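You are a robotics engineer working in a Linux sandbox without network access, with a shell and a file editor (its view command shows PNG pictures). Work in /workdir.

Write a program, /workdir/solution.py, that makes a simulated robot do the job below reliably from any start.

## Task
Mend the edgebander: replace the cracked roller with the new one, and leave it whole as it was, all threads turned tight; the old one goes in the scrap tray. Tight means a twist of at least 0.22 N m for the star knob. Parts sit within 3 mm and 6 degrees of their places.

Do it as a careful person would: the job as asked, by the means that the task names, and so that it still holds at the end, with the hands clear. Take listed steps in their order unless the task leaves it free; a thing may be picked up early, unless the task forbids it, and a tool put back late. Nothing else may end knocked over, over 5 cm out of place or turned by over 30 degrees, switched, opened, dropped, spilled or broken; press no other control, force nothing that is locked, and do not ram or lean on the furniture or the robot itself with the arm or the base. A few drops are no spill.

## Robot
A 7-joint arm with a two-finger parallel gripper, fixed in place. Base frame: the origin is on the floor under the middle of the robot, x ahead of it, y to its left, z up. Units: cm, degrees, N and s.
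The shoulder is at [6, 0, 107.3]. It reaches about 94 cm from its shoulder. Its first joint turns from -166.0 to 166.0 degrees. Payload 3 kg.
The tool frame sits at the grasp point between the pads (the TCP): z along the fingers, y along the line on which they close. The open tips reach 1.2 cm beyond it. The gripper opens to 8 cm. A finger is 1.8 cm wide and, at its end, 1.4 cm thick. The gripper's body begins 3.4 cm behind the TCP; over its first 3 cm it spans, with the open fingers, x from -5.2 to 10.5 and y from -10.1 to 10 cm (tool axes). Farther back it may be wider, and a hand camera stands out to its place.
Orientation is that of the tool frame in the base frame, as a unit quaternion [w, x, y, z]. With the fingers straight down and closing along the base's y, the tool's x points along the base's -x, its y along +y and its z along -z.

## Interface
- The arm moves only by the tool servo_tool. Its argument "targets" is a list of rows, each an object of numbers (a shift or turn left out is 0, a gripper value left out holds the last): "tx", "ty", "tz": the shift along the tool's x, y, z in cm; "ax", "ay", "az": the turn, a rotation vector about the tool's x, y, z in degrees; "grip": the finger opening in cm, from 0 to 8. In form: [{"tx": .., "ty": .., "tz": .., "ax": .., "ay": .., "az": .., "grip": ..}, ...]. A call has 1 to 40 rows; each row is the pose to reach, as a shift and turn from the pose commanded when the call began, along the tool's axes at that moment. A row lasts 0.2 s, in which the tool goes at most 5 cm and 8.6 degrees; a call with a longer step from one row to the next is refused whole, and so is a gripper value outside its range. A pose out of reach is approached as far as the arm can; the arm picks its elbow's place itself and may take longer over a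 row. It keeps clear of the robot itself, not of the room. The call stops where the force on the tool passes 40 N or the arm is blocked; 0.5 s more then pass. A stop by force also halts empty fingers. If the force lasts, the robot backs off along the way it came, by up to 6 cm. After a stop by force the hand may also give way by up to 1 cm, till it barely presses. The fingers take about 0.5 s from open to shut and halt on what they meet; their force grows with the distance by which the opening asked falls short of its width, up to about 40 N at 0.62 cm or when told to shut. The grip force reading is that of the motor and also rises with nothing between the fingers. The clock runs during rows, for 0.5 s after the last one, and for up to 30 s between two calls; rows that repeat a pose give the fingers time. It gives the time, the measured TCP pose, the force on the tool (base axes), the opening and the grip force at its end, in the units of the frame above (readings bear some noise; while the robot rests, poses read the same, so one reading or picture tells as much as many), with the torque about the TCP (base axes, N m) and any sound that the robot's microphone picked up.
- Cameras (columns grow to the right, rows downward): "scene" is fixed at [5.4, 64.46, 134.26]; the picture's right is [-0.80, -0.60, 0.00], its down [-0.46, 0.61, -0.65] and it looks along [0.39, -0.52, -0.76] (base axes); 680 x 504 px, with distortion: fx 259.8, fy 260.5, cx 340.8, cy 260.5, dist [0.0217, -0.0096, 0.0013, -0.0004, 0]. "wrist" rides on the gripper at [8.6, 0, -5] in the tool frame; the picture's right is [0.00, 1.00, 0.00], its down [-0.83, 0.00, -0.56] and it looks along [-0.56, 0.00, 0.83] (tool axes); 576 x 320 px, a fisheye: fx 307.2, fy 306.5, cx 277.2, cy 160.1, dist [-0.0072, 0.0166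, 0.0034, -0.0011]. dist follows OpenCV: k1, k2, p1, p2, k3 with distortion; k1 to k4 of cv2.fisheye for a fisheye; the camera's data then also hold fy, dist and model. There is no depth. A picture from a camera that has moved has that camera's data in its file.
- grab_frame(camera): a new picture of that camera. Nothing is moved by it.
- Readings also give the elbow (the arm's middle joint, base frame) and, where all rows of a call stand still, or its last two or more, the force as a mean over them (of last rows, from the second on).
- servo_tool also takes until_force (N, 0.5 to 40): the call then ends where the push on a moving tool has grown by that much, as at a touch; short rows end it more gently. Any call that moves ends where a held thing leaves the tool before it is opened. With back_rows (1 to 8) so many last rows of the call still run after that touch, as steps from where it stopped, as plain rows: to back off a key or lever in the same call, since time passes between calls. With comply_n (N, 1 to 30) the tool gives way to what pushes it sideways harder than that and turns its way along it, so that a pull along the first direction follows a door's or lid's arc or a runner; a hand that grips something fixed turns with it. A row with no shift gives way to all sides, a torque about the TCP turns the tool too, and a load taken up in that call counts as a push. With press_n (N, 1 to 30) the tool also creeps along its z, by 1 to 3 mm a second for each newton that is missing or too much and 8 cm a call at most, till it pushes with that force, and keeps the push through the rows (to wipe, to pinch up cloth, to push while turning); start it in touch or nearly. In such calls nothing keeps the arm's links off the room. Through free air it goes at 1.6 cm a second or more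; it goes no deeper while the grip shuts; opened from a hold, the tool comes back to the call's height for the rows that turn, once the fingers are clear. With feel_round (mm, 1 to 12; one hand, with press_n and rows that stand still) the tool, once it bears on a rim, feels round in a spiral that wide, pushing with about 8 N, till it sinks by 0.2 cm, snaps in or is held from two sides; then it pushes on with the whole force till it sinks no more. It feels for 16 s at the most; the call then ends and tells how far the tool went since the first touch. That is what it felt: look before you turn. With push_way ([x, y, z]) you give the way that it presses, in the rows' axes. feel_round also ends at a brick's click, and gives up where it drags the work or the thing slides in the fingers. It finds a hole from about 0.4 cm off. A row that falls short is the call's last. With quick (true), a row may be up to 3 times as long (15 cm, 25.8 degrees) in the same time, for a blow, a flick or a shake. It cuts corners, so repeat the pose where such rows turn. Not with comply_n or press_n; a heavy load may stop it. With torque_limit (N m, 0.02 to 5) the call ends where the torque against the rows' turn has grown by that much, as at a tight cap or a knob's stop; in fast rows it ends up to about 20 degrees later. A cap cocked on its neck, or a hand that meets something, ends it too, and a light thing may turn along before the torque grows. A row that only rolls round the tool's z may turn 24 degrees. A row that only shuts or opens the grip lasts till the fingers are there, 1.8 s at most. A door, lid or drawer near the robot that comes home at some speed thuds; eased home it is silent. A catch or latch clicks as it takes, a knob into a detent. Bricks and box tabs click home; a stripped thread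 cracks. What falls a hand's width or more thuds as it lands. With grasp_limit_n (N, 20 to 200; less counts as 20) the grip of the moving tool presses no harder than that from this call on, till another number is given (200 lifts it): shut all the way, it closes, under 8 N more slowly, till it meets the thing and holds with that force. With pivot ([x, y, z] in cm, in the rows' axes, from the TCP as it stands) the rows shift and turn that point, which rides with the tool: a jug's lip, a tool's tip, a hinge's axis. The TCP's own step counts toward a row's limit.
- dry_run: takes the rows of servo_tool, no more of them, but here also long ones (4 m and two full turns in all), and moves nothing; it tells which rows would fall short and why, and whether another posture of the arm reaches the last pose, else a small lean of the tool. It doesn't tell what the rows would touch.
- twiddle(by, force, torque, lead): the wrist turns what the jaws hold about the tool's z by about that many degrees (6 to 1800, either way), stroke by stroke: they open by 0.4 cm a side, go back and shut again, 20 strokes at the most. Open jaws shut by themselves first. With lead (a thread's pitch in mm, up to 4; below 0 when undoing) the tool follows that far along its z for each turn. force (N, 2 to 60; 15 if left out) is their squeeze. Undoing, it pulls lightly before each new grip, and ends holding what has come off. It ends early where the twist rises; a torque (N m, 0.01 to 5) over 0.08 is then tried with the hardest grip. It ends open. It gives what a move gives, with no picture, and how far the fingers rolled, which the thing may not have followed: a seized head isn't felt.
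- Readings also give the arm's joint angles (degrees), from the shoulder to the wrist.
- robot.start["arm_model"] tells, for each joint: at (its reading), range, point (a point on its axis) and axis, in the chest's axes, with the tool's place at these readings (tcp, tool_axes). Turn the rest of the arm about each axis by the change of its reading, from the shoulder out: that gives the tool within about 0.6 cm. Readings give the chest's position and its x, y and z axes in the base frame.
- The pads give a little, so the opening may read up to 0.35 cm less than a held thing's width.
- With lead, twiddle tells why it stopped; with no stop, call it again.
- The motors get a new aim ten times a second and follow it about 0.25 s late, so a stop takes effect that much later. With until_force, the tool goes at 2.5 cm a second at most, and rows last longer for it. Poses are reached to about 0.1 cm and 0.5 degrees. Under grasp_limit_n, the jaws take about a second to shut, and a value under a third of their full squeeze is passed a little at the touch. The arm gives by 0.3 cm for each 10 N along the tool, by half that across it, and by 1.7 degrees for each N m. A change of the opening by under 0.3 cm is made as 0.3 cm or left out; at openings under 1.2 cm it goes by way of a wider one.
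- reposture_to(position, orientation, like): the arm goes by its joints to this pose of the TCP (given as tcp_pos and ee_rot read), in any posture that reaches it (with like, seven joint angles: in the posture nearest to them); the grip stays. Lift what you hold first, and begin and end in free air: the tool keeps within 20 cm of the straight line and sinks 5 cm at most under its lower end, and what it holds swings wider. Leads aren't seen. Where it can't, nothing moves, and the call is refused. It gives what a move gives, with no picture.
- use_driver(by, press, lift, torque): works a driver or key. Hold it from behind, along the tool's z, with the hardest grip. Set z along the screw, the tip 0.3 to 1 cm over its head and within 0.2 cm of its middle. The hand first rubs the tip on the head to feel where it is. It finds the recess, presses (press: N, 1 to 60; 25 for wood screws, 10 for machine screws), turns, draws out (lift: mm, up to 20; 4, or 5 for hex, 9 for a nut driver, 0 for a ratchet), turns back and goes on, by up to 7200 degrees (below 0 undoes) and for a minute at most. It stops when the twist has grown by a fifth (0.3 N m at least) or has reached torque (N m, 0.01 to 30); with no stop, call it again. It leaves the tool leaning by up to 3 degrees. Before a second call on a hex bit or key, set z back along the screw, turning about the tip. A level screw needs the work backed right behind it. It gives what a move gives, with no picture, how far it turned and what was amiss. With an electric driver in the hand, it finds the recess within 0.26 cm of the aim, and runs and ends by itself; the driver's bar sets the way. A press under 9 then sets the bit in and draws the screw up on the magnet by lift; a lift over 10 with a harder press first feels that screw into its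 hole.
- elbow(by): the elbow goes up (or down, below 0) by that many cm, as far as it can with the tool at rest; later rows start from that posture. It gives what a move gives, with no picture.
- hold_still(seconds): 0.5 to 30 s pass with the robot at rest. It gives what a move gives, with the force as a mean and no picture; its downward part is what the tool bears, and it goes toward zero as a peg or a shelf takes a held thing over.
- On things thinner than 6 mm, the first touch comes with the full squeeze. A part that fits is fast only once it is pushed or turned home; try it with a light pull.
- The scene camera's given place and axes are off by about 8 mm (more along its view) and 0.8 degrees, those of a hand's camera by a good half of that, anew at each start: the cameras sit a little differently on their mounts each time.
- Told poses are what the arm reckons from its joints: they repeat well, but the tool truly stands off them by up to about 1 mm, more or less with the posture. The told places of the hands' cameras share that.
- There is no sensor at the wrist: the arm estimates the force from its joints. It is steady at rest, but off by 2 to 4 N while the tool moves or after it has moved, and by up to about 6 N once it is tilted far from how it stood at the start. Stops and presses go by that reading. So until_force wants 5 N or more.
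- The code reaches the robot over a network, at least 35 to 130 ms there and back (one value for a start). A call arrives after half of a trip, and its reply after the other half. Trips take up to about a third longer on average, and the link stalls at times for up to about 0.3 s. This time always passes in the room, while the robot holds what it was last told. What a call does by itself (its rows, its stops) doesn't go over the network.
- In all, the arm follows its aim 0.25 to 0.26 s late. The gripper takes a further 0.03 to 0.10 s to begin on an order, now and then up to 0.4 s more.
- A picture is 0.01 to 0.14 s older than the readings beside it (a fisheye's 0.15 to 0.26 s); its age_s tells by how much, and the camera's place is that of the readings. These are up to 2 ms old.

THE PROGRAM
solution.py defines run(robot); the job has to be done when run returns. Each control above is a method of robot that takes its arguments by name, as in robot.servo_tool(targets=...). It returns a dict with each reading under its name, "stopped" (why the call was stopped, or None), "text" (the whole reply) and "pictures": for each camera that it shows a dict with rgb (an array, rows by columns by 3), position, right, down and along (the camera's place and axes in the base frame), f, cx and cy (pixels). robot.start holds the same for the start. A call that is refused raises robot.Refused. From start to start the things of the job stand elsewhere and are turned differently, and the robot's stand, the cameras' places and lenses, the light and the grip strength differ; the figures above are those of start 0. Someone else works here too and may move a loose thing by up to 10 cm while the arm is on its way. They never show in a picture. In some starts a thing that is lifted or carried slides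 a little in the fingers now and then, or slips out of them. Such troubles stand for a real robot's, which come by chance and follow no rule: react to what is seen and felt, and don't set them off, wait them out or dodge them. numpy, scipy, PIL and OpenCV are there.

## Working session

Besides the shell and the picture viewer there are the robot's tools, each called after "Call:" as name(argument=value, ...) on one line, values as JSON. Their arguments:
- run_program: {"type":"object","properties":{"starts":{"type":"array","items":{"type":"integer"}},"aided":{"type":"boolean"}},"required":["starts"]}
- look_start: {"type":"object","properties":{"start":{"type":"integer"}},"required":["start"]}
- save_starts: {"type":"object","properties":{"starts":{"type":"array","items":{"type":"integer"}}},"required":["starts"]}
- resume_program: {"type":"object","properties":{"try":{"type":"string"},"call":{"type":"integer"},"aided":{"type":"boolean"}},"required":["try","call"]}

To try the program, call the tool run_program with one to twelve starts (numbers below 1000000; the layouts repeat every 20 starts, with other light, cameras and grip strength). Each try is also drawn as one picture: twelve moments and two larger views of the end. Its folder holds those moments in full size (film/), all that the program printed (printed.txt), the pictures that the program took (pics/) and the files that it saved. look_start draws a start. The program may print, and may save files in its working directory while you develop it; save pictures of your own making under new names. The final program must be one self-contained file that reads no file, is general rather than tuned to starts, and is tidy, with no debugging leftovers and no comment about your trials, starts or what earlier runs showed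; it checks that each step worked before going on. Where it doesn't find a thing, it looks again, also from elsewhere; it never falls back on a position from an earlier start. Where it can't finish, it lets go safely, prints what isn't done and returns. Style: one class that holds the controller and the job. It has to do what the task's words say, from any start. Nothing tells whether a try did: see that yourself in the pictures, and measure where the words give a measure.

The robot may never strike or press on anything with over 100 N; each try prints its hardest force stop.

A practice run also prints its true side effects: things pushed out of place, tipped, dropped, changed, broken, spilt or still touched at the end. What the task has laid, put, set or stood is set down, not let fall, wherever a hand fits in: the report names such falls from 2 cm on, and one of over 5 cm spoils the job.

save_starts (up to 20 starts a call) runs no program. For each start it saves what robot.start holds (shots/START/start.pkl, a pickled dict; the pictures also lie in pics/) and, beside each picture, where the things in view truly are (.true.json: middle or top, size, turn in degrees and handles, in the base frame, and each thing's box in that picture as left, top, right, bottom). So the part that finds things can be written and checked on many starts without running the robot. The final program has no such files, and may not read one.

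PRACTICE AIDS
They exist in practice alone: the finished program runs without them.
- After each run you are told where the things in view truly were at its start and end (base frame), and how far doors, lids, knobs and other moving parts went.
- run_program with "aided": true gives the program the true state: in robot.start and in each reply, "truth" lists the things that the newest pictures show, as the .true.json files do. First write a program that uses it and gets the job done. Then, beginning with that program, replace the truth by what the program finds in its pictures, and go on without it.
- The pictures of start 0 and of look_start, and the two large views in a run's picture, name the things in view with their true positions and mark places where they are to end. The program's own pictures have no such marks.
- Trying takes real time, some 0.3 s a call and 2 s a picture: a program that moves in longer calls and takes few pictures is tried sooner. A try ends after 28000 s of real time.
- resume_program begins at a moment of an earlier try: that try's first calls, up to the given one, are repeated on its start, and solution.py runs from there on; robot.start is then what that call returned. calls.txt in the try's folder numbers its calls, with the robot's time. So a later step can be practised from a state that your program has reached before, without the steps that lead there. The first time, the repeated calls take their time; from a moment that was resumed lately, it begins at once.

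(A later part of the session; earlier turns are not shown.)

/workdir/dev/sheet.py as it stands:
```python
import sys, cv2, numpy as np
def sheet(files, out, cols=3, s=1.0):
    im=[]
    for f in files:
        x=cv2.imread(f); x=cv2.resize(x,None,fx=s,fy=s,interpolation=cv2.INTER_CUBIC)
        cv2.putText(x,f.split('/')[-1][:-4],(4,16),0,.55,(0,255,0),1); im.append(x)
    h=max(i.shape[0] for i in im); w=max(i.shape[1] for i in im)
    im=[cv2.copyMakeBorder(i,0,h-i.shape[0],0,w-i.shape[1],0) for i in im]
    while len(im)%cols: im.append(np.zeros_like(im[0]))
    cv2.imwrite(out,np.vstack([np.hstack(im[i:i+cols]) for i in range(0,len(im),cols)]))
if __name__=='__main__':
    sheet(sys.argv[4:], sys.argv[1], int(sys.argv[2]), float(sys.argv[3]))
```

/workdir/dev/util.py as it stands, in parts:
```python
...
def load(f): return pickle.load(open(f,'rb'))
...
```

View /workdir/start0/pics/000_scene.png

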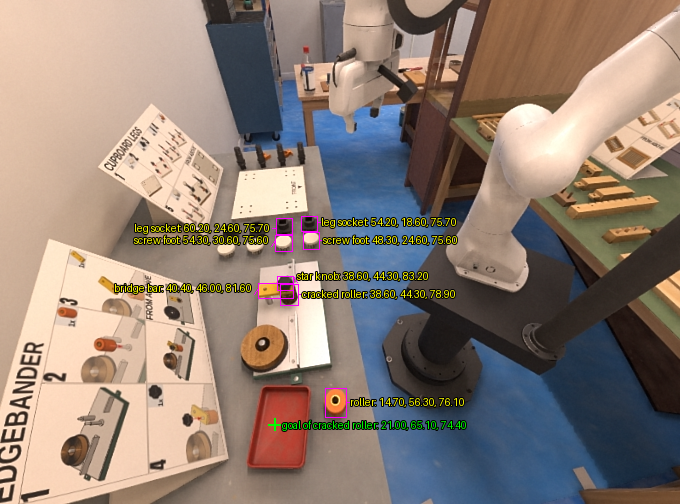

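View /workdir/start0/pics/000_wrist.png

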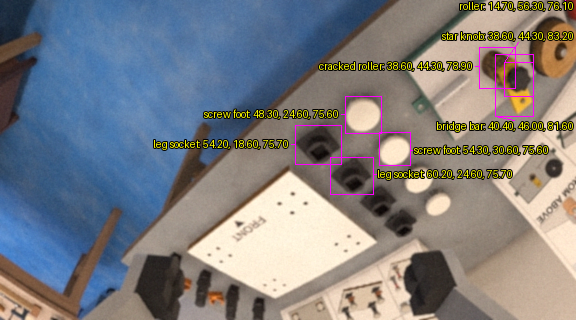

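```bash
cd /workdir && for s in 0 1; do echo == $s; cut -c1-260 runs/007_start$s/printed.txt | tail -60; done
```

```text
== 0
['fingers rolled: -900.0', 'strokes: 6'] [-5.5, 39.9, 59.3, 123.8, -50.4, 45.8, -198.8]
6 knoboff t 156.5 [38.51, 44.32, 85.08] 4.73 F [-0.4, -0.5, 1.5]  [('star knob', [38.6, 44.3, 83.9], -15.0, 0)]
7 knobup t 165.6 [38.5, 44.29, 84.96] 3.01 F [6.4, 8.8, -20.3]  [('star knob', [38.6, 44.3, 83.8], 105.0, 0)]
8 stop t 166.7 [38.5, 44.28, 84.96] 3.01 F [2.6, 4.9, 1.5] stopped in row 2: the force on the tool passed its limit at 41 N (the readings are from af [('star knob', [38.6, 44.3, 83.8], 105.0, 0)]
9 stop t 166.7 [38.5, 44.28, 84.96] 3.01 F [2.6, 4.9, 1.5] stopped in row 2: the force on the tool passed its limit at 41 N (the readings are from af [('star knob', [38.6, 44.3, 83.8], 105.0, 0)]
10 low t 168.0 [38.51, 44.29, 84.95] 3.01 F [-3.5, -2.5, 5.0] stopped in row 3: the force on the tool passed its limit at 46 N (the readings are from af [('star knob', [38.6, 44.3, 83.8], 105.0, 0)]
11 touch t 169.4 [38.51, 44.29, 84.95] 3.01 F [-1.4, -0.3, 3.8] stopped in row 4: the force on the tool changed by as much as was asked; the commanded pos [('star knob', [38.6, 44.3, 83.8], 105.0, 0)]
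12 bar t 173.6 [40.4, 46.06, 86.94] 4.61 F [-0.7, 0.6, 1.4]  [('bridge bar', [40.4, 46.0, 81.6], -45.0, 0), ('star knob', [38.6, 44.3, 83.8], 105.0, 0)]
13 bargrip t 176.2 [40.36, 46.09, 82.48] 3.13 F [-1.5, 0.4, 1.6]  [('bridge bar', [40.4, 46.0, 81.6], -45.0, 0)]
14 stop t 178.5 [40.55, 46.14, 85.22] 0.0 F [-1.1, -0.6, 1.7] stopped in row 1: the force on the tool passed its limit at 40 N (the readings are from af [('bridge bar', [40.4, 46.0, 81.6], -45.0, 0)]
15 stop t 178.5 [40.55, 46.14, 85.22] 0.0 F [-1.1, -0.6, 1.7] stopped in row 1: the force on the tool passed its limit at 40 N (the readings are from af [('bridge bar', [40.4, 46.0, 81.6], -45.0, 0)]
16 low t 179.8 [40.51, 46.09, 83.3] 0.0 F [-1.6, 0.1, 1.5] stopped in row 3: the force on the tool passed its limit at 40 N (the readings are from af [('bridge bar', [40.3, 46.0, 81.6], -45.0, 0)]
17 touch t 181.2 [40.5, 46.11, 83.29] 0.0 F [-2.4, 0.1, 1.6] stopped in row 3: the force on the tool changed by as much as was asked; the commanded pos [('bridge bar', [40.3, 46.0, 81.6], -45.0, 0)]
18 old t 185.2 [38.67, 44.27, 86.93] 5.99 F [0.4, -0.5, 0.9]  [('bridge bar', [40.4, 46.0, 81.6], -45.0, 0), ('cracked roller', [38.6, 44.3, 78.9], -45.0, 0)]
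19 oldgrip t 188.6 [38.65, 44.36, 81.47] 4.16 F [-4.5, -3.2, 25.1]  [('cracked roller', [38.6, 44.3, 78.9], -45.0, 0)]
20 stop t 190.2 [38.54, 44.31, 82.25] 4.12 F [-1.8, -0.2, 2.5] stopped in row 5: the force on the tool passed its limit at 44 N (the readings are from af [('cracked roller', [38.6, 44.3, 79.0], -45.0, 0)]
21 stop t 190.2 [38.54, 44.31, 82.25] 4.12 F [-1.8, -0.2, 2.5] stopped in row 5: the force on the tool passed its limit at 44 N (the readings are from af [('cracked roller', [38.6, 44.3, 79.3], -44.0, 0)]
22 stop t 191.4 [38.48, 44.34, 82.2] 4.12 F [0.0, -4.1, -0.4] stopped in row 3: the force on the tool passed its limit at 55 N (the readings are from af [('cracked roller', [38.6, 44.3, 79.3], -46.0, 1)]
23 stop t 191.4 [38.48, 44.34, 82.2] 4.12 F [0.0, -4.1, -0.4] stopped in row 3: the force on the tool passed its limit at 55 N (the readings are from af [('cracked roller', [38.6, 44.3, 79.3], -46.0, 1)]
24 tray t 191.4 [38.48, 44.34, 82.2] 4.12 F [0.0, -4.1, -0.4] stopped in row 3: the force on the tool passed its limit at 55 N (the readings are from af [('cracked roller', [38.6, 44.3, 79.3], -46.0, 1)]
25 low t 192.8 [38.52, 44.38, 82.17] 4.14 F [-0.1, -5.4, 3.8] stopped in row 3: the force on the tool passed its limit at 58 N (the readings are from af [('cracked roller', [38.6, 44.3, 79.3], -45.0, 1)]
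26 touch t 194.2 [38.54, 44.39, 82.13] 4.14 F [0.0, -2.2, 1.4] stopped in row 4: the force on the tool changed by as much as was asked; the commanded pos [('cracked roller', [38.6, 44.3, 79.3], -45.0, 1)]
27 over t 198.8 [14.66, 56.25, 87.02] 6.53 F [-0.2, 1.2, 0.9]  [('roller', [14.7, 56.3, 76.1], -36.0, 0)]
28 near t 200.2 [14.66, 56.28, 81.83] 6.53 F [-1.4, 1.2, 1.8]  [('roller', [11.6, 60.2, 76.1], -29.0, 0)]
29 moved t 200.2 [14.66, 56.28, 81.83] 6.53 F [-1.4, 1.2, 1.8]  [('roller', [11.6, 60.2, 76.1], -29.0, 0)]
30 over t 202.4 [11.55, 60.22, 87.04] 6.53 F [-0.5, 0.6, 0.4]  [('roller', [11.6, 60.2, 76.1], -29.0, 0)]
31 near t 203.7 [11.51, 60.21, 81.82] 6.53 F [0.2, 0.5, 2.1]  [('roller', [11.6, 60.2, 76.1], -29.0, 0)]
32 at t 205.4 [11.57, 60.18, 77.85] 6.53 F [0.1, 0.4, 1.4]  [('roller', [11.6, 60.2, 76.1], -29.0, 0)]
33 grip t 207.0 [11.56, 60.17, 77.85] 4.07 F [-0.1, -0.4, 2.6]  [('roller', [11.6, 60.2, 76.1], -29.0, 0)]
34 stop t 211.4 [35.66, 46.15, 87.97] 4.09 F [-4.4, 3.2, -0.9] stopped in row 11: the force on the tool passed its limit at 44 N (the readings are from a [('roller', [35.6, 46.2, 86.2], -28.0, 4)]
35 stop t 211.4 [35.66, 46.15, 87.97] 4.09 F [-4.4, 3.2, -0.9] stopped in row 11: the force on the tool passed its limit at 44 N (the readings are from a [('roller', [35.6, 46.2, 86.2], -29.0, 4)]
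36 above t 212.9 [35.83, 46.05, 88.13] 4.1 F [-4.6, 1.8, 1.7] stopped in row 4: the force on the tool passed its limit at 50 N (the readings are from af [('roller', [35.7, 46.2, 86.2], -28.0, 8)]
37 ins t 214.4 [35.85, 46.11, 87.88] 4.1 F [-3.8, 2.3, 1.3] stopped in row 4: the force on the tool changed by as much as was asked; the commanded pos [('roller', [35.7, 46.2, 86.0], -28.0, 8)]
38 ins t 215.9 [35.85, 46.15, 87.76] 4.1 F [-3.0, 4.2, 0.5] stopped in row 4: the force on the tool changed by as much as was asked; the commanded pos [('roller', [35.7, 46.3, 85.9], -28.0, 8)]
39 ins t 217.3 [35.85, 46.11, 87.83] 4.1 F [-3.0, 3.1, -0.9] stopped in row 4: the force on the tool changed by as much as was asked; the commanded pos [('roller', [35.7, 46.2, 85.9], -28.0, 8)]
40 rolleron t 220.2 [38.71, 44.06, 86.94] 5.62 F [-0.3, -1.3, 1.5]  [('roller', [39.0, 50.5, 78.5], -99.0, 0), ('bridge bar', [40.4, 46.1, 81.6], -45.0, 0), ('star knob', [38.6, 44.3, 83.8], 107.0, 0)]
41 over t 221.9 [40.58, 45.93, 86.99] 4.61 F [-0.3, -0.1, 2.0]  [('bridge bar', [40.4, 46.1, 81.6], -45.0, 0)]
42 near t 222.8 [40.57, 45.93, 86.44] 4.61 F [0.0, 0.4, 1.7]  [('bridge bar', [40.4, 46.1, 81.6], -45.0, 0)]
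43 at t 224.5 [40.55, 45.95, 82.47] 4.61 F [0.6, 0.0, 1.4]  [('bridge bar', [40.4, 46.1, 81.6], -45.0, 0)]
44 grip t 226.1 [40.37, 46.09, 82.49] 3.13 F [-3.1, 2.7, 0.5]  [('bridge bar', [40.4, 46.0, 81.6], -45.0, 0)]
45 stop t 227.7 [40.63, 45.94, 85.33] 0.0 F [1.8, 1.0, 0.6] stopped in row 1: the held thing left the tool; the commanded pose is now the measured one [('bridge bar', [40.4, 46.1, 81.6], -44.0, 0)]
46 stop t 227.7 [40.63, 45.94, 85.33] 0.0 F [1.8, 1.0, 0.6] stopped in row 1: the held thing left the tool; the commanded pose is now the measured one [('bridge bar', [40.4, 46.1, 81.6], -44.0, 0)]
47 stop t 228.9 [40.62, 45.97, 85.35] 0.0 F [-0.4, -0.1, 1.1] stopped in row 1: the held thing left the tool; the commanded pose is now the measured one [('bridge bar', [40.4, 46.1, 81.6], -44.0, 0)]
48 stop t 228.9 [40.62, 45.97, 85.35] 0.0 F [-0.4, -0.1, 1.1] stopped in row 1: the held thing left the tool; the commanded pose is now the measured one [('bridge bar', [40.4, 46.1, 81.6], -44.0, 0)]
49 above t 229.9 [40.54, 46.07, 85.14] 0.0 F [4.1, 2.6, 2.7]  [('bridge bar', [40.4, 46.1, 81.6], -44.0, 0)]
50 ins t 231.9 [40.42, 46.13, 83.83] 0.0 F [2.0, 4.5, -0.1] stopped in row 7: the force on the tool changed by as much as was asked; the commanded pos [('bridge bar', [40.4, 46.1, 81.6], -44.0, 0)]
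51 ins t 233.7 [40.46, 46.1, 83.31] 0.0 F [1.6, 3.3, 2.4] stopped in row 6: the force on the tool changed by as much as was asked; the commanded pos [('bridge bar', [40.4, 46.1, 81.6], -44.0, 0)]
52 ins t 235.3 [40.45, 46.11, 83.33] 0.0 F [3.2, 3.4, 2.4] stopped in row 4: the force on the tool changed by as much as was asked; the commanded pos [('bridge bar', [40.4, 46.1, 81.6], -44.0, 0)]
53 baron t 237.8 [40.27, 45.84, 86.94] 4.57 F [-0.9, 1.0, -0.4]  [('roller', [39.0, 50.5, 78.5], -99.0, 0), ('bridge bar', [40.4, 46.1, 81.6], -44.0, 0), ('star knob', [38.6, 44.3, 83.8], 95.0, 0)]
54 over t 239.7 [38.54, 44.14, 86.99] 4.99 F [-0.3, 0.8, 0.5]  [('star knob', [38.6, 44.3, 83.8], 95.0, 0)]
55 near t 240.6 [38.49, 44.11, 88.52] 4.99 F [0.0, -0.4, 0.7]  [('star knob', [38.6, 44.3, 83.8], 95.0, 0)]
56 at t 242.3 [38.5, 44.14, 84.56] 4.99 F [-1.4, 0.0, 2.2]  [('star knob', [38.6, 44.3, 83.8], 95.0, 0)]
57 grip t 243.4 [38.45, 44.22, 84.56] 3.02 F [-2.2, 2.4, 1.3]  [('star knob', [38.6, 44.3, 83.8], 95.0, 0)]
58 above t 245.1 [38.45, 44.22, 84.57] 3.02 F [5.7, 12.7, -30.7]  [('star knob', [38.6, 44.3, 83.8], 95.0, 0)]
59 ins t 248.3 [38.45, 44.22, 84.56] 3.02 F [-2.3, 3.5, 1.2] stopped in row 12: the force on the tool changed by as much as was asked; the commanded po [('star knob', [38.6, 44.3, 83.8], 95.0, 0)]
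['stops so far: 9, the hardest at 58 N', 'fingers rolled: 1020.0', 'strokes: 7'] [-0.23, -0.16, 0.23] [93.8, 28.6, -39.0, 125.4, 30.8, 36.4, 118.8]
60 tw t 313.8 [38.54, 44.29, 84.15] 4.75 F [-0.1, 1.0, 1.0]  [('star knob', [38.6, 44.3, 83.4], 154.0, 0)]
['stops so far: 9, the hardest at 58 N', 'fingers rolled: 569.0', 'strokes: 6', 'stopped: the twist at the wrist rose to the torque asked for'] [0.0, -0.3, 0.19] [49.0, 22.3, 4.6, 126.9, -4.0, 31.5, -56.8]
61 tw t 371.3 [38.52, 44.33, 83.95] 4.75 F [-0.1, 0.9, 1.2] the twist at the wrist rose to the torque asked for [('star knob', [38.6, 44.3, 83.2], -67.0, 0)]
62 end t 372.4 [38.49, 44.26, 89.97] 5.96 F [-1.9, -0.7, 0.6]  [('roller', [39.0, 50.5, 78.5], -99.0, 0), ('bridge bar', [40.4, 46.1, 81.6], -44.0, 0), ('star knob', [38.6, 44.3, 83.2], -67.0, 0)]
== 1
4 cal t 12.6 [35.07, 33.66, 90.0] 7.99 F [-1.2, -0.5, 0.6]  []
5 knobgrip t 17.3 [35.07, 33.63, 84.1] 3.02 F [-2.5, -1.4, 1.0]  [('star knob', [35.1, 33.7, 83.2], -45.0, 0)]
['fingers rolled: -930.0', 'strokes: 6'] [-19.6, 23.3, 63.1, 144.7, -42.5, 32.6, -205.9]
['fingers rolled: -900.0', 'strokes: 6'] [-23.5, 25.5, 66.7, 144.9, -48.1, 33.6, -202.8]
6 knoboff t 156.4 [35.1, 33.62, 84.69] 4.75 F [-2.9, -1.7, -0.4]  [('star knob', [35.1, 33.7, 83.9], -14.0, 0)]
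7 knobup t 165.4 [35.1, 33.64, 84.76] 3.02 F [1.2, 2.4, 0.3]  [('star knob', [35.1, 33.7, 83.8], 105.0, 0)]
8 stop t 166.4 [35.1, 33.63, 84.77] 3.02 F [-0.8, 4.4, -0.2] stopped in row 2: the force on the tool passed its limit at 40 N (the readings are from af [('star knob', [35.1, 33.7, 83.8], 106.0, 0)]
9 stop t 166.4 [35.1, 33.63, 84.77] 3.02 F [-0.8, 4.4, -0.2] stopped in row 2: the force on the tool passed its limit at 40 N (the readings are from af [('star knob', [35.1, 33.7, 83.8], 106.0, 0)]
10 low t 167.6 [35.1, 33.64, 84.76] 3.02 F [-6.6, -2.1, 3.5] stopped in row 3: the force on the tool passed its limit at 43 N (the readings are from af [('star knob', [35.1, 33.7, 83.8], 106.0, 0)]
11 touch t 168.7 [35.1, 33.64, 84.76] 3.02 F [-3.0, -1.3, 1.9] stopped in row 2: the force on the tool changed by as much as was asked; the commanded pos [('star knob', [35.1, 33.7, 83.8], 106.0, 0)]
12 bar t 173.0 [36.86, 35.46, 87.0] 4.61 F [-2.2, -1.1, -0.5]  [('bridge bar', [36.8, 35.4, 81.6], -45.0, 0), ('star knob', [35.1, 33.7, 83.8], 104.0, 0)]
13 bargrip t 175.5 [36.87, 35.44, 82.48] 3.13 F [-2.3, -1.2, 0.9]  [('bridge bar', [36.8, 35.5, 81.6], -45.0, 0)]
14 stop t 177.4 [37.02, 35.49, 85.14] 0.0 F [-1.4, -1.1, 1.2] stopped in row 5: the held thing left the tool; the commanded pose is now the measured one [('bridge bar', [36.8, 35.4, 81.6], -45.0, 0)]
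15 stop t 177.4 [37.02, 35.49, 85.14] 0.0 F [-1.4, -1.1, 1.2] stopped in row 5: the held thing left the tool; the commanded pose is now the measured one [('bridge bar', [36.8, 35.4, 81.6], -45.0, 0)]
16 stop t 178.6 [35.97, 36.11, 85.21] 0.0 F [1.6, 2.1, -0.4] stopped in row 2: the force on the tool passed its limit at 40 N (the readings are from af [('bridge bar', [36.8, 35.4, 81.6], -45.0, 0)]
17 stop t 178.6 [35.97, 36.11, 85.21] 0.0 F [1.6, 2.1, -0.4] stopped in row 2: the force on the tool passed its limit at 40 N (the readings are from af [('bridge bar', [36.8, 35.4, 81.6], -45.0, 0)]
18 low t 180.0 [36.04, 36.27, 83.36] 0.0 F [-2.6, 0.7, 2.2] stopped in row 4: the force on the tool passed its limit at 40 N (the readings are from af [('bridge bar', [36.8, 35.4, 81.6], -45.0, 0)]
19 touch t 181.3 [36.05, 36.27, 83.35] 0.0 F [-3.7, 0.5, 3.2] stopped in row 3: the force on the tool changed by as much as was asked; the commanded pos [('bridge bar', [36.8, 35.4, 81.6], -45.0, 0)]
20 old t 185.2 [35.07, 33.73, 86.98] 5.98 F [-2.1, -0.7, 0.8]  [('bridge bar', [36.8, 35.4, 81.6], -44.0, 0), ('cracked roller', [35.1, 33.7, 78.9], -45.0, 0)]
21 oldgrip t 188.6 [35.13, 33.69, 81.58] 4.18 F [-1.7, -3.6, 3.5]  [('cracked roller', [35.1, 33.7, 78.9], -45.0, 0)]
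22 stop t 190.1 [34.99, 33.54, 83.3] 3.49 F [-3.5, -3.6, 5.0] stopped in row 5: the force on the tool passed its limit at 40 N (the readings are from af [('cracked roller', [35.1, 33.6, 78.9], -47.0, 0)]
23 stop t 190.1 [34.99, 33.54, 83.3] 3.49 F [-3.5, -3.6, 5.0] stopped in row 5: the force on the tool passed its limit at 40 N (the readings are from af [('cracked roller', [35.1, 33.6, 78.9], -47.0, 0)]
24 stop t 191.3 [34.98, 33.54, 83.3] 3.49 F [0.2, -3.1, 0.7] stopped in row 2: the force on the tool passed its limit at 40 N (the readings are from af [('cracked roller', [35.1, 33.6, 78.9], -47.0, 0)]
25 stop t 191.3 [34.98, 33.54, 83.3] 3.49 F [0.2, -3.1, 0.7] stopped in row 2: the force on the tool passed its limit at 40 N (the readings are from af [('cracked roller', [35.1, 33.6, 78.9], -47.0, 0)]
26 tray t 191.3 [34.98, 33.54, 83.3] 3.49 F [0.2, -3.1, 0.7] stopped in row 2: the force on the tool passed its limit at 40 N (the readings are from af [('cracked roller', [35.1, 33.6, 78.9], -47.0, 0)]
27 low t 192.6 [34.98, 33.54, 83.29] 3.49 F [-0.3, -5.9, 0.9] stopped in row 3: the force on the tool passed its limit at 45 N (the readings are from af [('cracked roller', [35.1, 33.6, 78.9], -47.0, 0)]
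28 touch t 193.9 [34.98, 33.54, 83.3] 3.49 F [-1.0, -2.0, -0.8] stopped in row 3: the force on the tool changed by as much as was asked; the commanded pos [('cracked roller', [35.1, 33.6, 78.9], -47.0, 0)]
29 over t 198.7 [12.43, 42.83, 87.06] 6.52 F [-1.6, -0.9, 2.0]  [('roller', [12.5, 42.8, 76.1], -105.0, 0)]
30 near t 200.0 [12.47, 42.74, 81.76] 6.52 F [-3.4, -0.3, 1.4]  [('roller', [12.5, 42.8, 76.1], -105.0, 0)]
31 at t 201.6 [12.42, 42.84, 77.78] 6.52 F [-0.7, 0.0, 1.2]  [('roller', [12.5, 42.8, 76.1], -105.0, 0)]
32 grip t 203.2 [12.49, 42.8, 77.81] 4.21 F [-2.8, 0.5, 0.7]  [('roller', [12.4, 42.8, 76.1], -105.0, 0)]
33 stop t 207.1 [31.81, 35.15, 87.81] 4.21 F [-2.6, 1.3, 0.9] stopped in row 9: the force on the tool passed its limit at 40 N (the readings are from af [('roller', [31.7, 35.1, 86.1], -105.0, 1)]
34 stop t 207.1 [31.81, 35.15, 87.81] 4.21 F [-2.6, 1.3, 0.9] stopped in row 9: the force on the tool passed its limit at 40 N (the readings are from af [('roller', [31.7, 35.1, 86.1], -105.0, 1)]
35 above t 208.4 [32.14, 35.23, 87.96] 4.21 F [-5.2, 2.4, 0.1] stopped in row 4: the force on the tool passed its limit at 45 N (the readings are from af [('roller', [31.9, 35.2, 86.2], -105.0, 5)]
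36 ins t 209.9 [32.15, 35.29, 87.56] 4.21 F [-7.2, 1.6, -0.2] stopped in row 4: the force on the tool changed by as much as was asked; the commanded pos [('roller', [31.9, 35.3, 85.8], -105.0, 5)]
37 ins t 211.2 [32.13, 35.27, 87.54] 4.21 F [-6.5, 2.8, 0.5] stopped in row 3: the force on the tool changed by as much as was asked; the commanded pos [('roller', [31.9, 35.3, 85.8], -105.0, 5)]
38 ins t 212.4 [32.14, 35.29, 87.53] 4.21 F [-7.4, 2.7, 1.0] stopped in row 3: the force on the tool changed by as much as was asked; the commanded pos [('roller', [31.9, 35.3, 85.8], -106.0, 5)]
39 rolleron t 214.7 [35.33, 33.52, 87.13] 5.62 F [-2.3, -0.1, 0.2]  [('roller', [31.6, 35.8, 80.6], -106.0, 12), ('bridge bar', [36.8, 35.4, 81.6], -44.0, 0), ('star knob', [35.1, 33.7, 83.8], 120.0, 0)]
40 over t 216.8 [36.98, 35.25, 87.07] 4.61 F [-2.0, -1.2, 0.6]  [('bridge bar', [36.8, 35.4, 81.6], -44.0, 0)]
41 near t 217.7 [37.04, 35.27, 86.62] 4.61 F [-3.4, -1.1, 0.6]  [('bridge bar', [36.8, 35.4, 81.6], -44.0, 0)]
42 at t 219.2 [36.98, 35.3, 82.57] 4.61 F [-1.7, -1.2, 1.3]  [('bridge bar', [36.8, 35.4, 81.6], -44.0, 0)]
43 grip t 220.2 [36.89, 35.34, 82.56] 3.13 F [-4.8, 0.8, 1.5]  [('bridge bar', [36.9, 35.4, 81.6], -45.0, 0)]
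44 stop t 221.7 [37.14, 35.34, 85.38] 0.0 F [-0.4, -0.7, 1.0] stopped in row 1: the held thing left the tool; the commanded pose is now the measured one [('bridge bar', [36.9, 35.5, 81.6], -45.0, 0)]
45 stop t 221.7 [37.14, 35.34, 85.38] 0.0 F [-0.4, -0.7, 1.0] stopped in row 1: the held thing left the tool; the commanded pose is now the measured one [('bridge bar', [36.9, 35.5, 81.6], -45.0, 0)]
46 above t 223.6 [36.94, 35.54, 85.19] 0.0 F [2.8, 1.9, 3.1]  [('bridge bar', [36.9, 35.5, 81.6], -45.0, 0)]
47 ins t 226.4 [36.9, 35.55, 83.34] 0.0 F [-0.9, 0.7, 2.0] stopped in row 11: the force on the tool changed by as much as was asked; the commanded po [('bridge bar', [36.8, 35.4, 81.6], -45.0, 0)]
48 ins t 227.7 [36.88, 35.56, 83.34] 0.0 F [-0.8, 1.8, 2.5] stopped in row 3: the force on the tool changed by as much as was asked; the commanded pos [('bridge bar', [36.8, 35.4, 81.6], -45.0, 0)]
49 ins t 229.1 [36.91, 35.55, 83.32] 0.0 F [-1.5, 0.8, 2.3] stopped in row 3: the force on the tool changed by as much as was asked; the commanded pos [('bridge bar', [36.8, 35.4, 81.6], -45.0, 0)]
50 baron t 231.3 [36.66, 35.33, 87.0] 4.61 F [-2.4, 0.0, -0.3]  [('roller', [31.6, 35.8, 80.6], -106.0, 12), ('bridge bar', [36.8, 35.4, 81.6], -45.0, 0), ('star knob', [35.1, 33.7, 83.8], 95.0, 0)]
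51 over t 233.4 [34.98, 33.6, 86.97] 5.0 F [-1.9, -0.5, 1.7]  [('star knob', [35.1, 33.7, 83.8], 95.0, 0)]
52 near t 234.2 [35.0, 33.6, 88.67] 5.0 F [-3.0, -0.4, 1.1]  [('star knob', [35.1, 33.7, 83.8], 95.0, 0)]
53 at t 235.7 [34.98, 33.62, 84.67] 5.0 F [-2.7, 0.7, 1.3]  [('star knob', [35.1, 33.7, 83.8], 95.0, 0)]
54 grip t 237.3 [35.0, 33.58, 84.68] 3.02 F [-2.2, -0.1, 1.2]  [('star knob', [35.1, 33.7, 83.8], 95.0, 0)]
55 above t 238.9 [34.99, 33.57, 84.7] 3.02 F [7.8, 9.6, -34.4]  [('star knob', [35.1, 33.7, 83.8], 95.0, 0)]
56 ins t 242.0 [34.99, 33.57, 84.7] 3.02 F [-2.3, 0.0, 1.3] stopped in row 12: the force on the tool changed by as much as was asked; the commanded po [('star knob', [35.1, 33.7, 83.8], 95.0, 0)]
['stops so far: 11, the hardest at 45 N', 'fingers rolled: 980.0', 'strokes: 6'] [0.02, -0.37, 0.04] [36.1, 9.4, 12.2, 147.5, -4.2, 24.1, 97.5]
57 tw t 303.4 [35.12, 33.63, 84.36] 4.75 F [-2.7, -0.4, 1.0]  [('star knob', [35.1, 33.7, 83.5], -165.0, 0)]
['stops so far: 11, the hardest at 45 N', 'fingers rolled: 620.0', 'strokes: 6', 'stopped: the twist at the wrist rose to the torque asked for'] [0.0, -0.32, 0.02] [15.2, 11.6, 31.5, 147.2, -14.4, 24.2, -51.4]
58 tw t 361.2 [35.09, 33.64, 84.05] 4.75 F [-3.2, -1.0, 1.3] the twist at the wrist rose to the torque asked for [('star knob', [35.1, 33.7, 83.2], -70.0, 0)]
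59 end t 362.3 [35.06, 33.66, 90.04] 5.98 F [-2.7, -0.9, 0.4]  [('roller', [31.5, 35.7, 80.6], -103.0, 6), ('bridge bar', [36.8, 35.4, 81.6], -45.0, 0), ('star knob', [35.1, 33.7, 83.2], -70.0, 0)]
```

```bash
cd /workdir && python3 dev/sheet.py /tmp/a.png 3 1.0 runs/005_start2/k[1-5].png runs/005_start2/b[0-7].png runs/005_start2/r[0-4].png && python3 dev/sheet.py /tmp/b.png 3 1.0 runs/005_start2/r[5-6].png runs/005_start2/s[0-6].png runs/006_start2/n[0-7].png; python3 - <<'E'
import pickle
d=pickle.load(open('/workdir/shots/0/start.pkl','rb'))
for k,v in d.items():
    if k!='pictures': print(k, str(v)[:900])
print({k:(v if k!='rgb' else v.shape) for k,v in d['pictures']['wrist'].items()})
E
```

```text
stopped None
text time_s: 0.0
tcp_pos: [38.31, 13.25, 110.37]
ee_rot: [-0.001, -0.001, 1.0, 0.0]
ft_force: [0.0, 0.0, 0.0]
ft_torque: [0.0, 0.0, 0.0]
opening: 7.99
finger_force: 0.1
joint angles: [23.5, -37.4, -1.1, 148.8, -0.6, 68.6, 22.8]
elbow: [-5.48, -5.21, 137.4]
chest position: [0.0, -0.02, 107.31]
chest axes: [[1.0, 0.0004, 0.0], [-0.0004, 1.0, 0.0], [0.0, 0.0, 1.0]]
time_s 0.0
tcp_pos [38.31, 13.25, 110.37]
ee_rot [-0.001, -0.001, 1.0, 0.0]
ft_force [0.0, 0.0, 0.0]
ft_torque [0.0, 0.0, 0.0]
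opening 7.99
finger_force 0.1
joint angles [23.5, -37.4, -1.1, 148.8, -0.6, 68.6, 22.8]
elbow [-5.48, -5.21, 137.4]
chest position [0.0, -0.02, 107.31]
chest axes [[1.0, 0.0004, 0.0], [-0.0004, 1.0, 0.0], [0.0, 0.0, 1.0]]
arm_model {'at': [23.5, -37.35, -1.08, 148.77, -0.63, 68.65, 22.79], 'range': [[-164.0, 164.0], [-99.0, 99.0], [-164.0, 164.0], [6.0, 174.0], [-164.0, 164.0], [-33.0, 179.0], [-209.0, 119.0]], 'point': [[6.0, 0.0, 0.0], [6.0, 0.0, 0.0], [-11.58, -7.64, 25.12], [-5.51, -5.17, 30.12], [30.24, 9.82, 23.78], [30.24, 9.82, 23.78], [38.33, 13.24, 13.07]], 'axis': [[0.0, 0.0, 1.0], [-0.3987, 0.9171, 0.0], [-0.5564, -0.2419, 0.7949], [-0.3849, 0.9229, 0.0114], [0.8576, 0.3622, -0.3652], [-0.3887, 0.9214, 0.0012], [-0.0015, 0.0006, -1.0]], 'slides': [False, False, False, False, False, False, False], 'tcp': [38.32, 13.25, 3.07], 'tool_axes': [[-1.0, -0.0014, 0.0015], [-0.0014, 1.0, 0.0006], [-0.0015, 0.0006, -1.0]]}
{'position': array([ 29.71,  13.19, 115.59]), 'right': array([-0.0032,  1.    ,  0.0023]), 'down': array([0.8278, 0.0013, 0.5611]), 'along': array([ 0.5611,  0.0037, -0.8278]), 'f': 307.2, 'cx': 277.2, 'cy': 160.1, 'fy': 306.5, 'dist': array([-0.0072,  0.0166,  0.0034, -0.0011]), 'model': 'fisheye', 'age_s': 0.189, 'rgb': (320, 576, 3)}
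```

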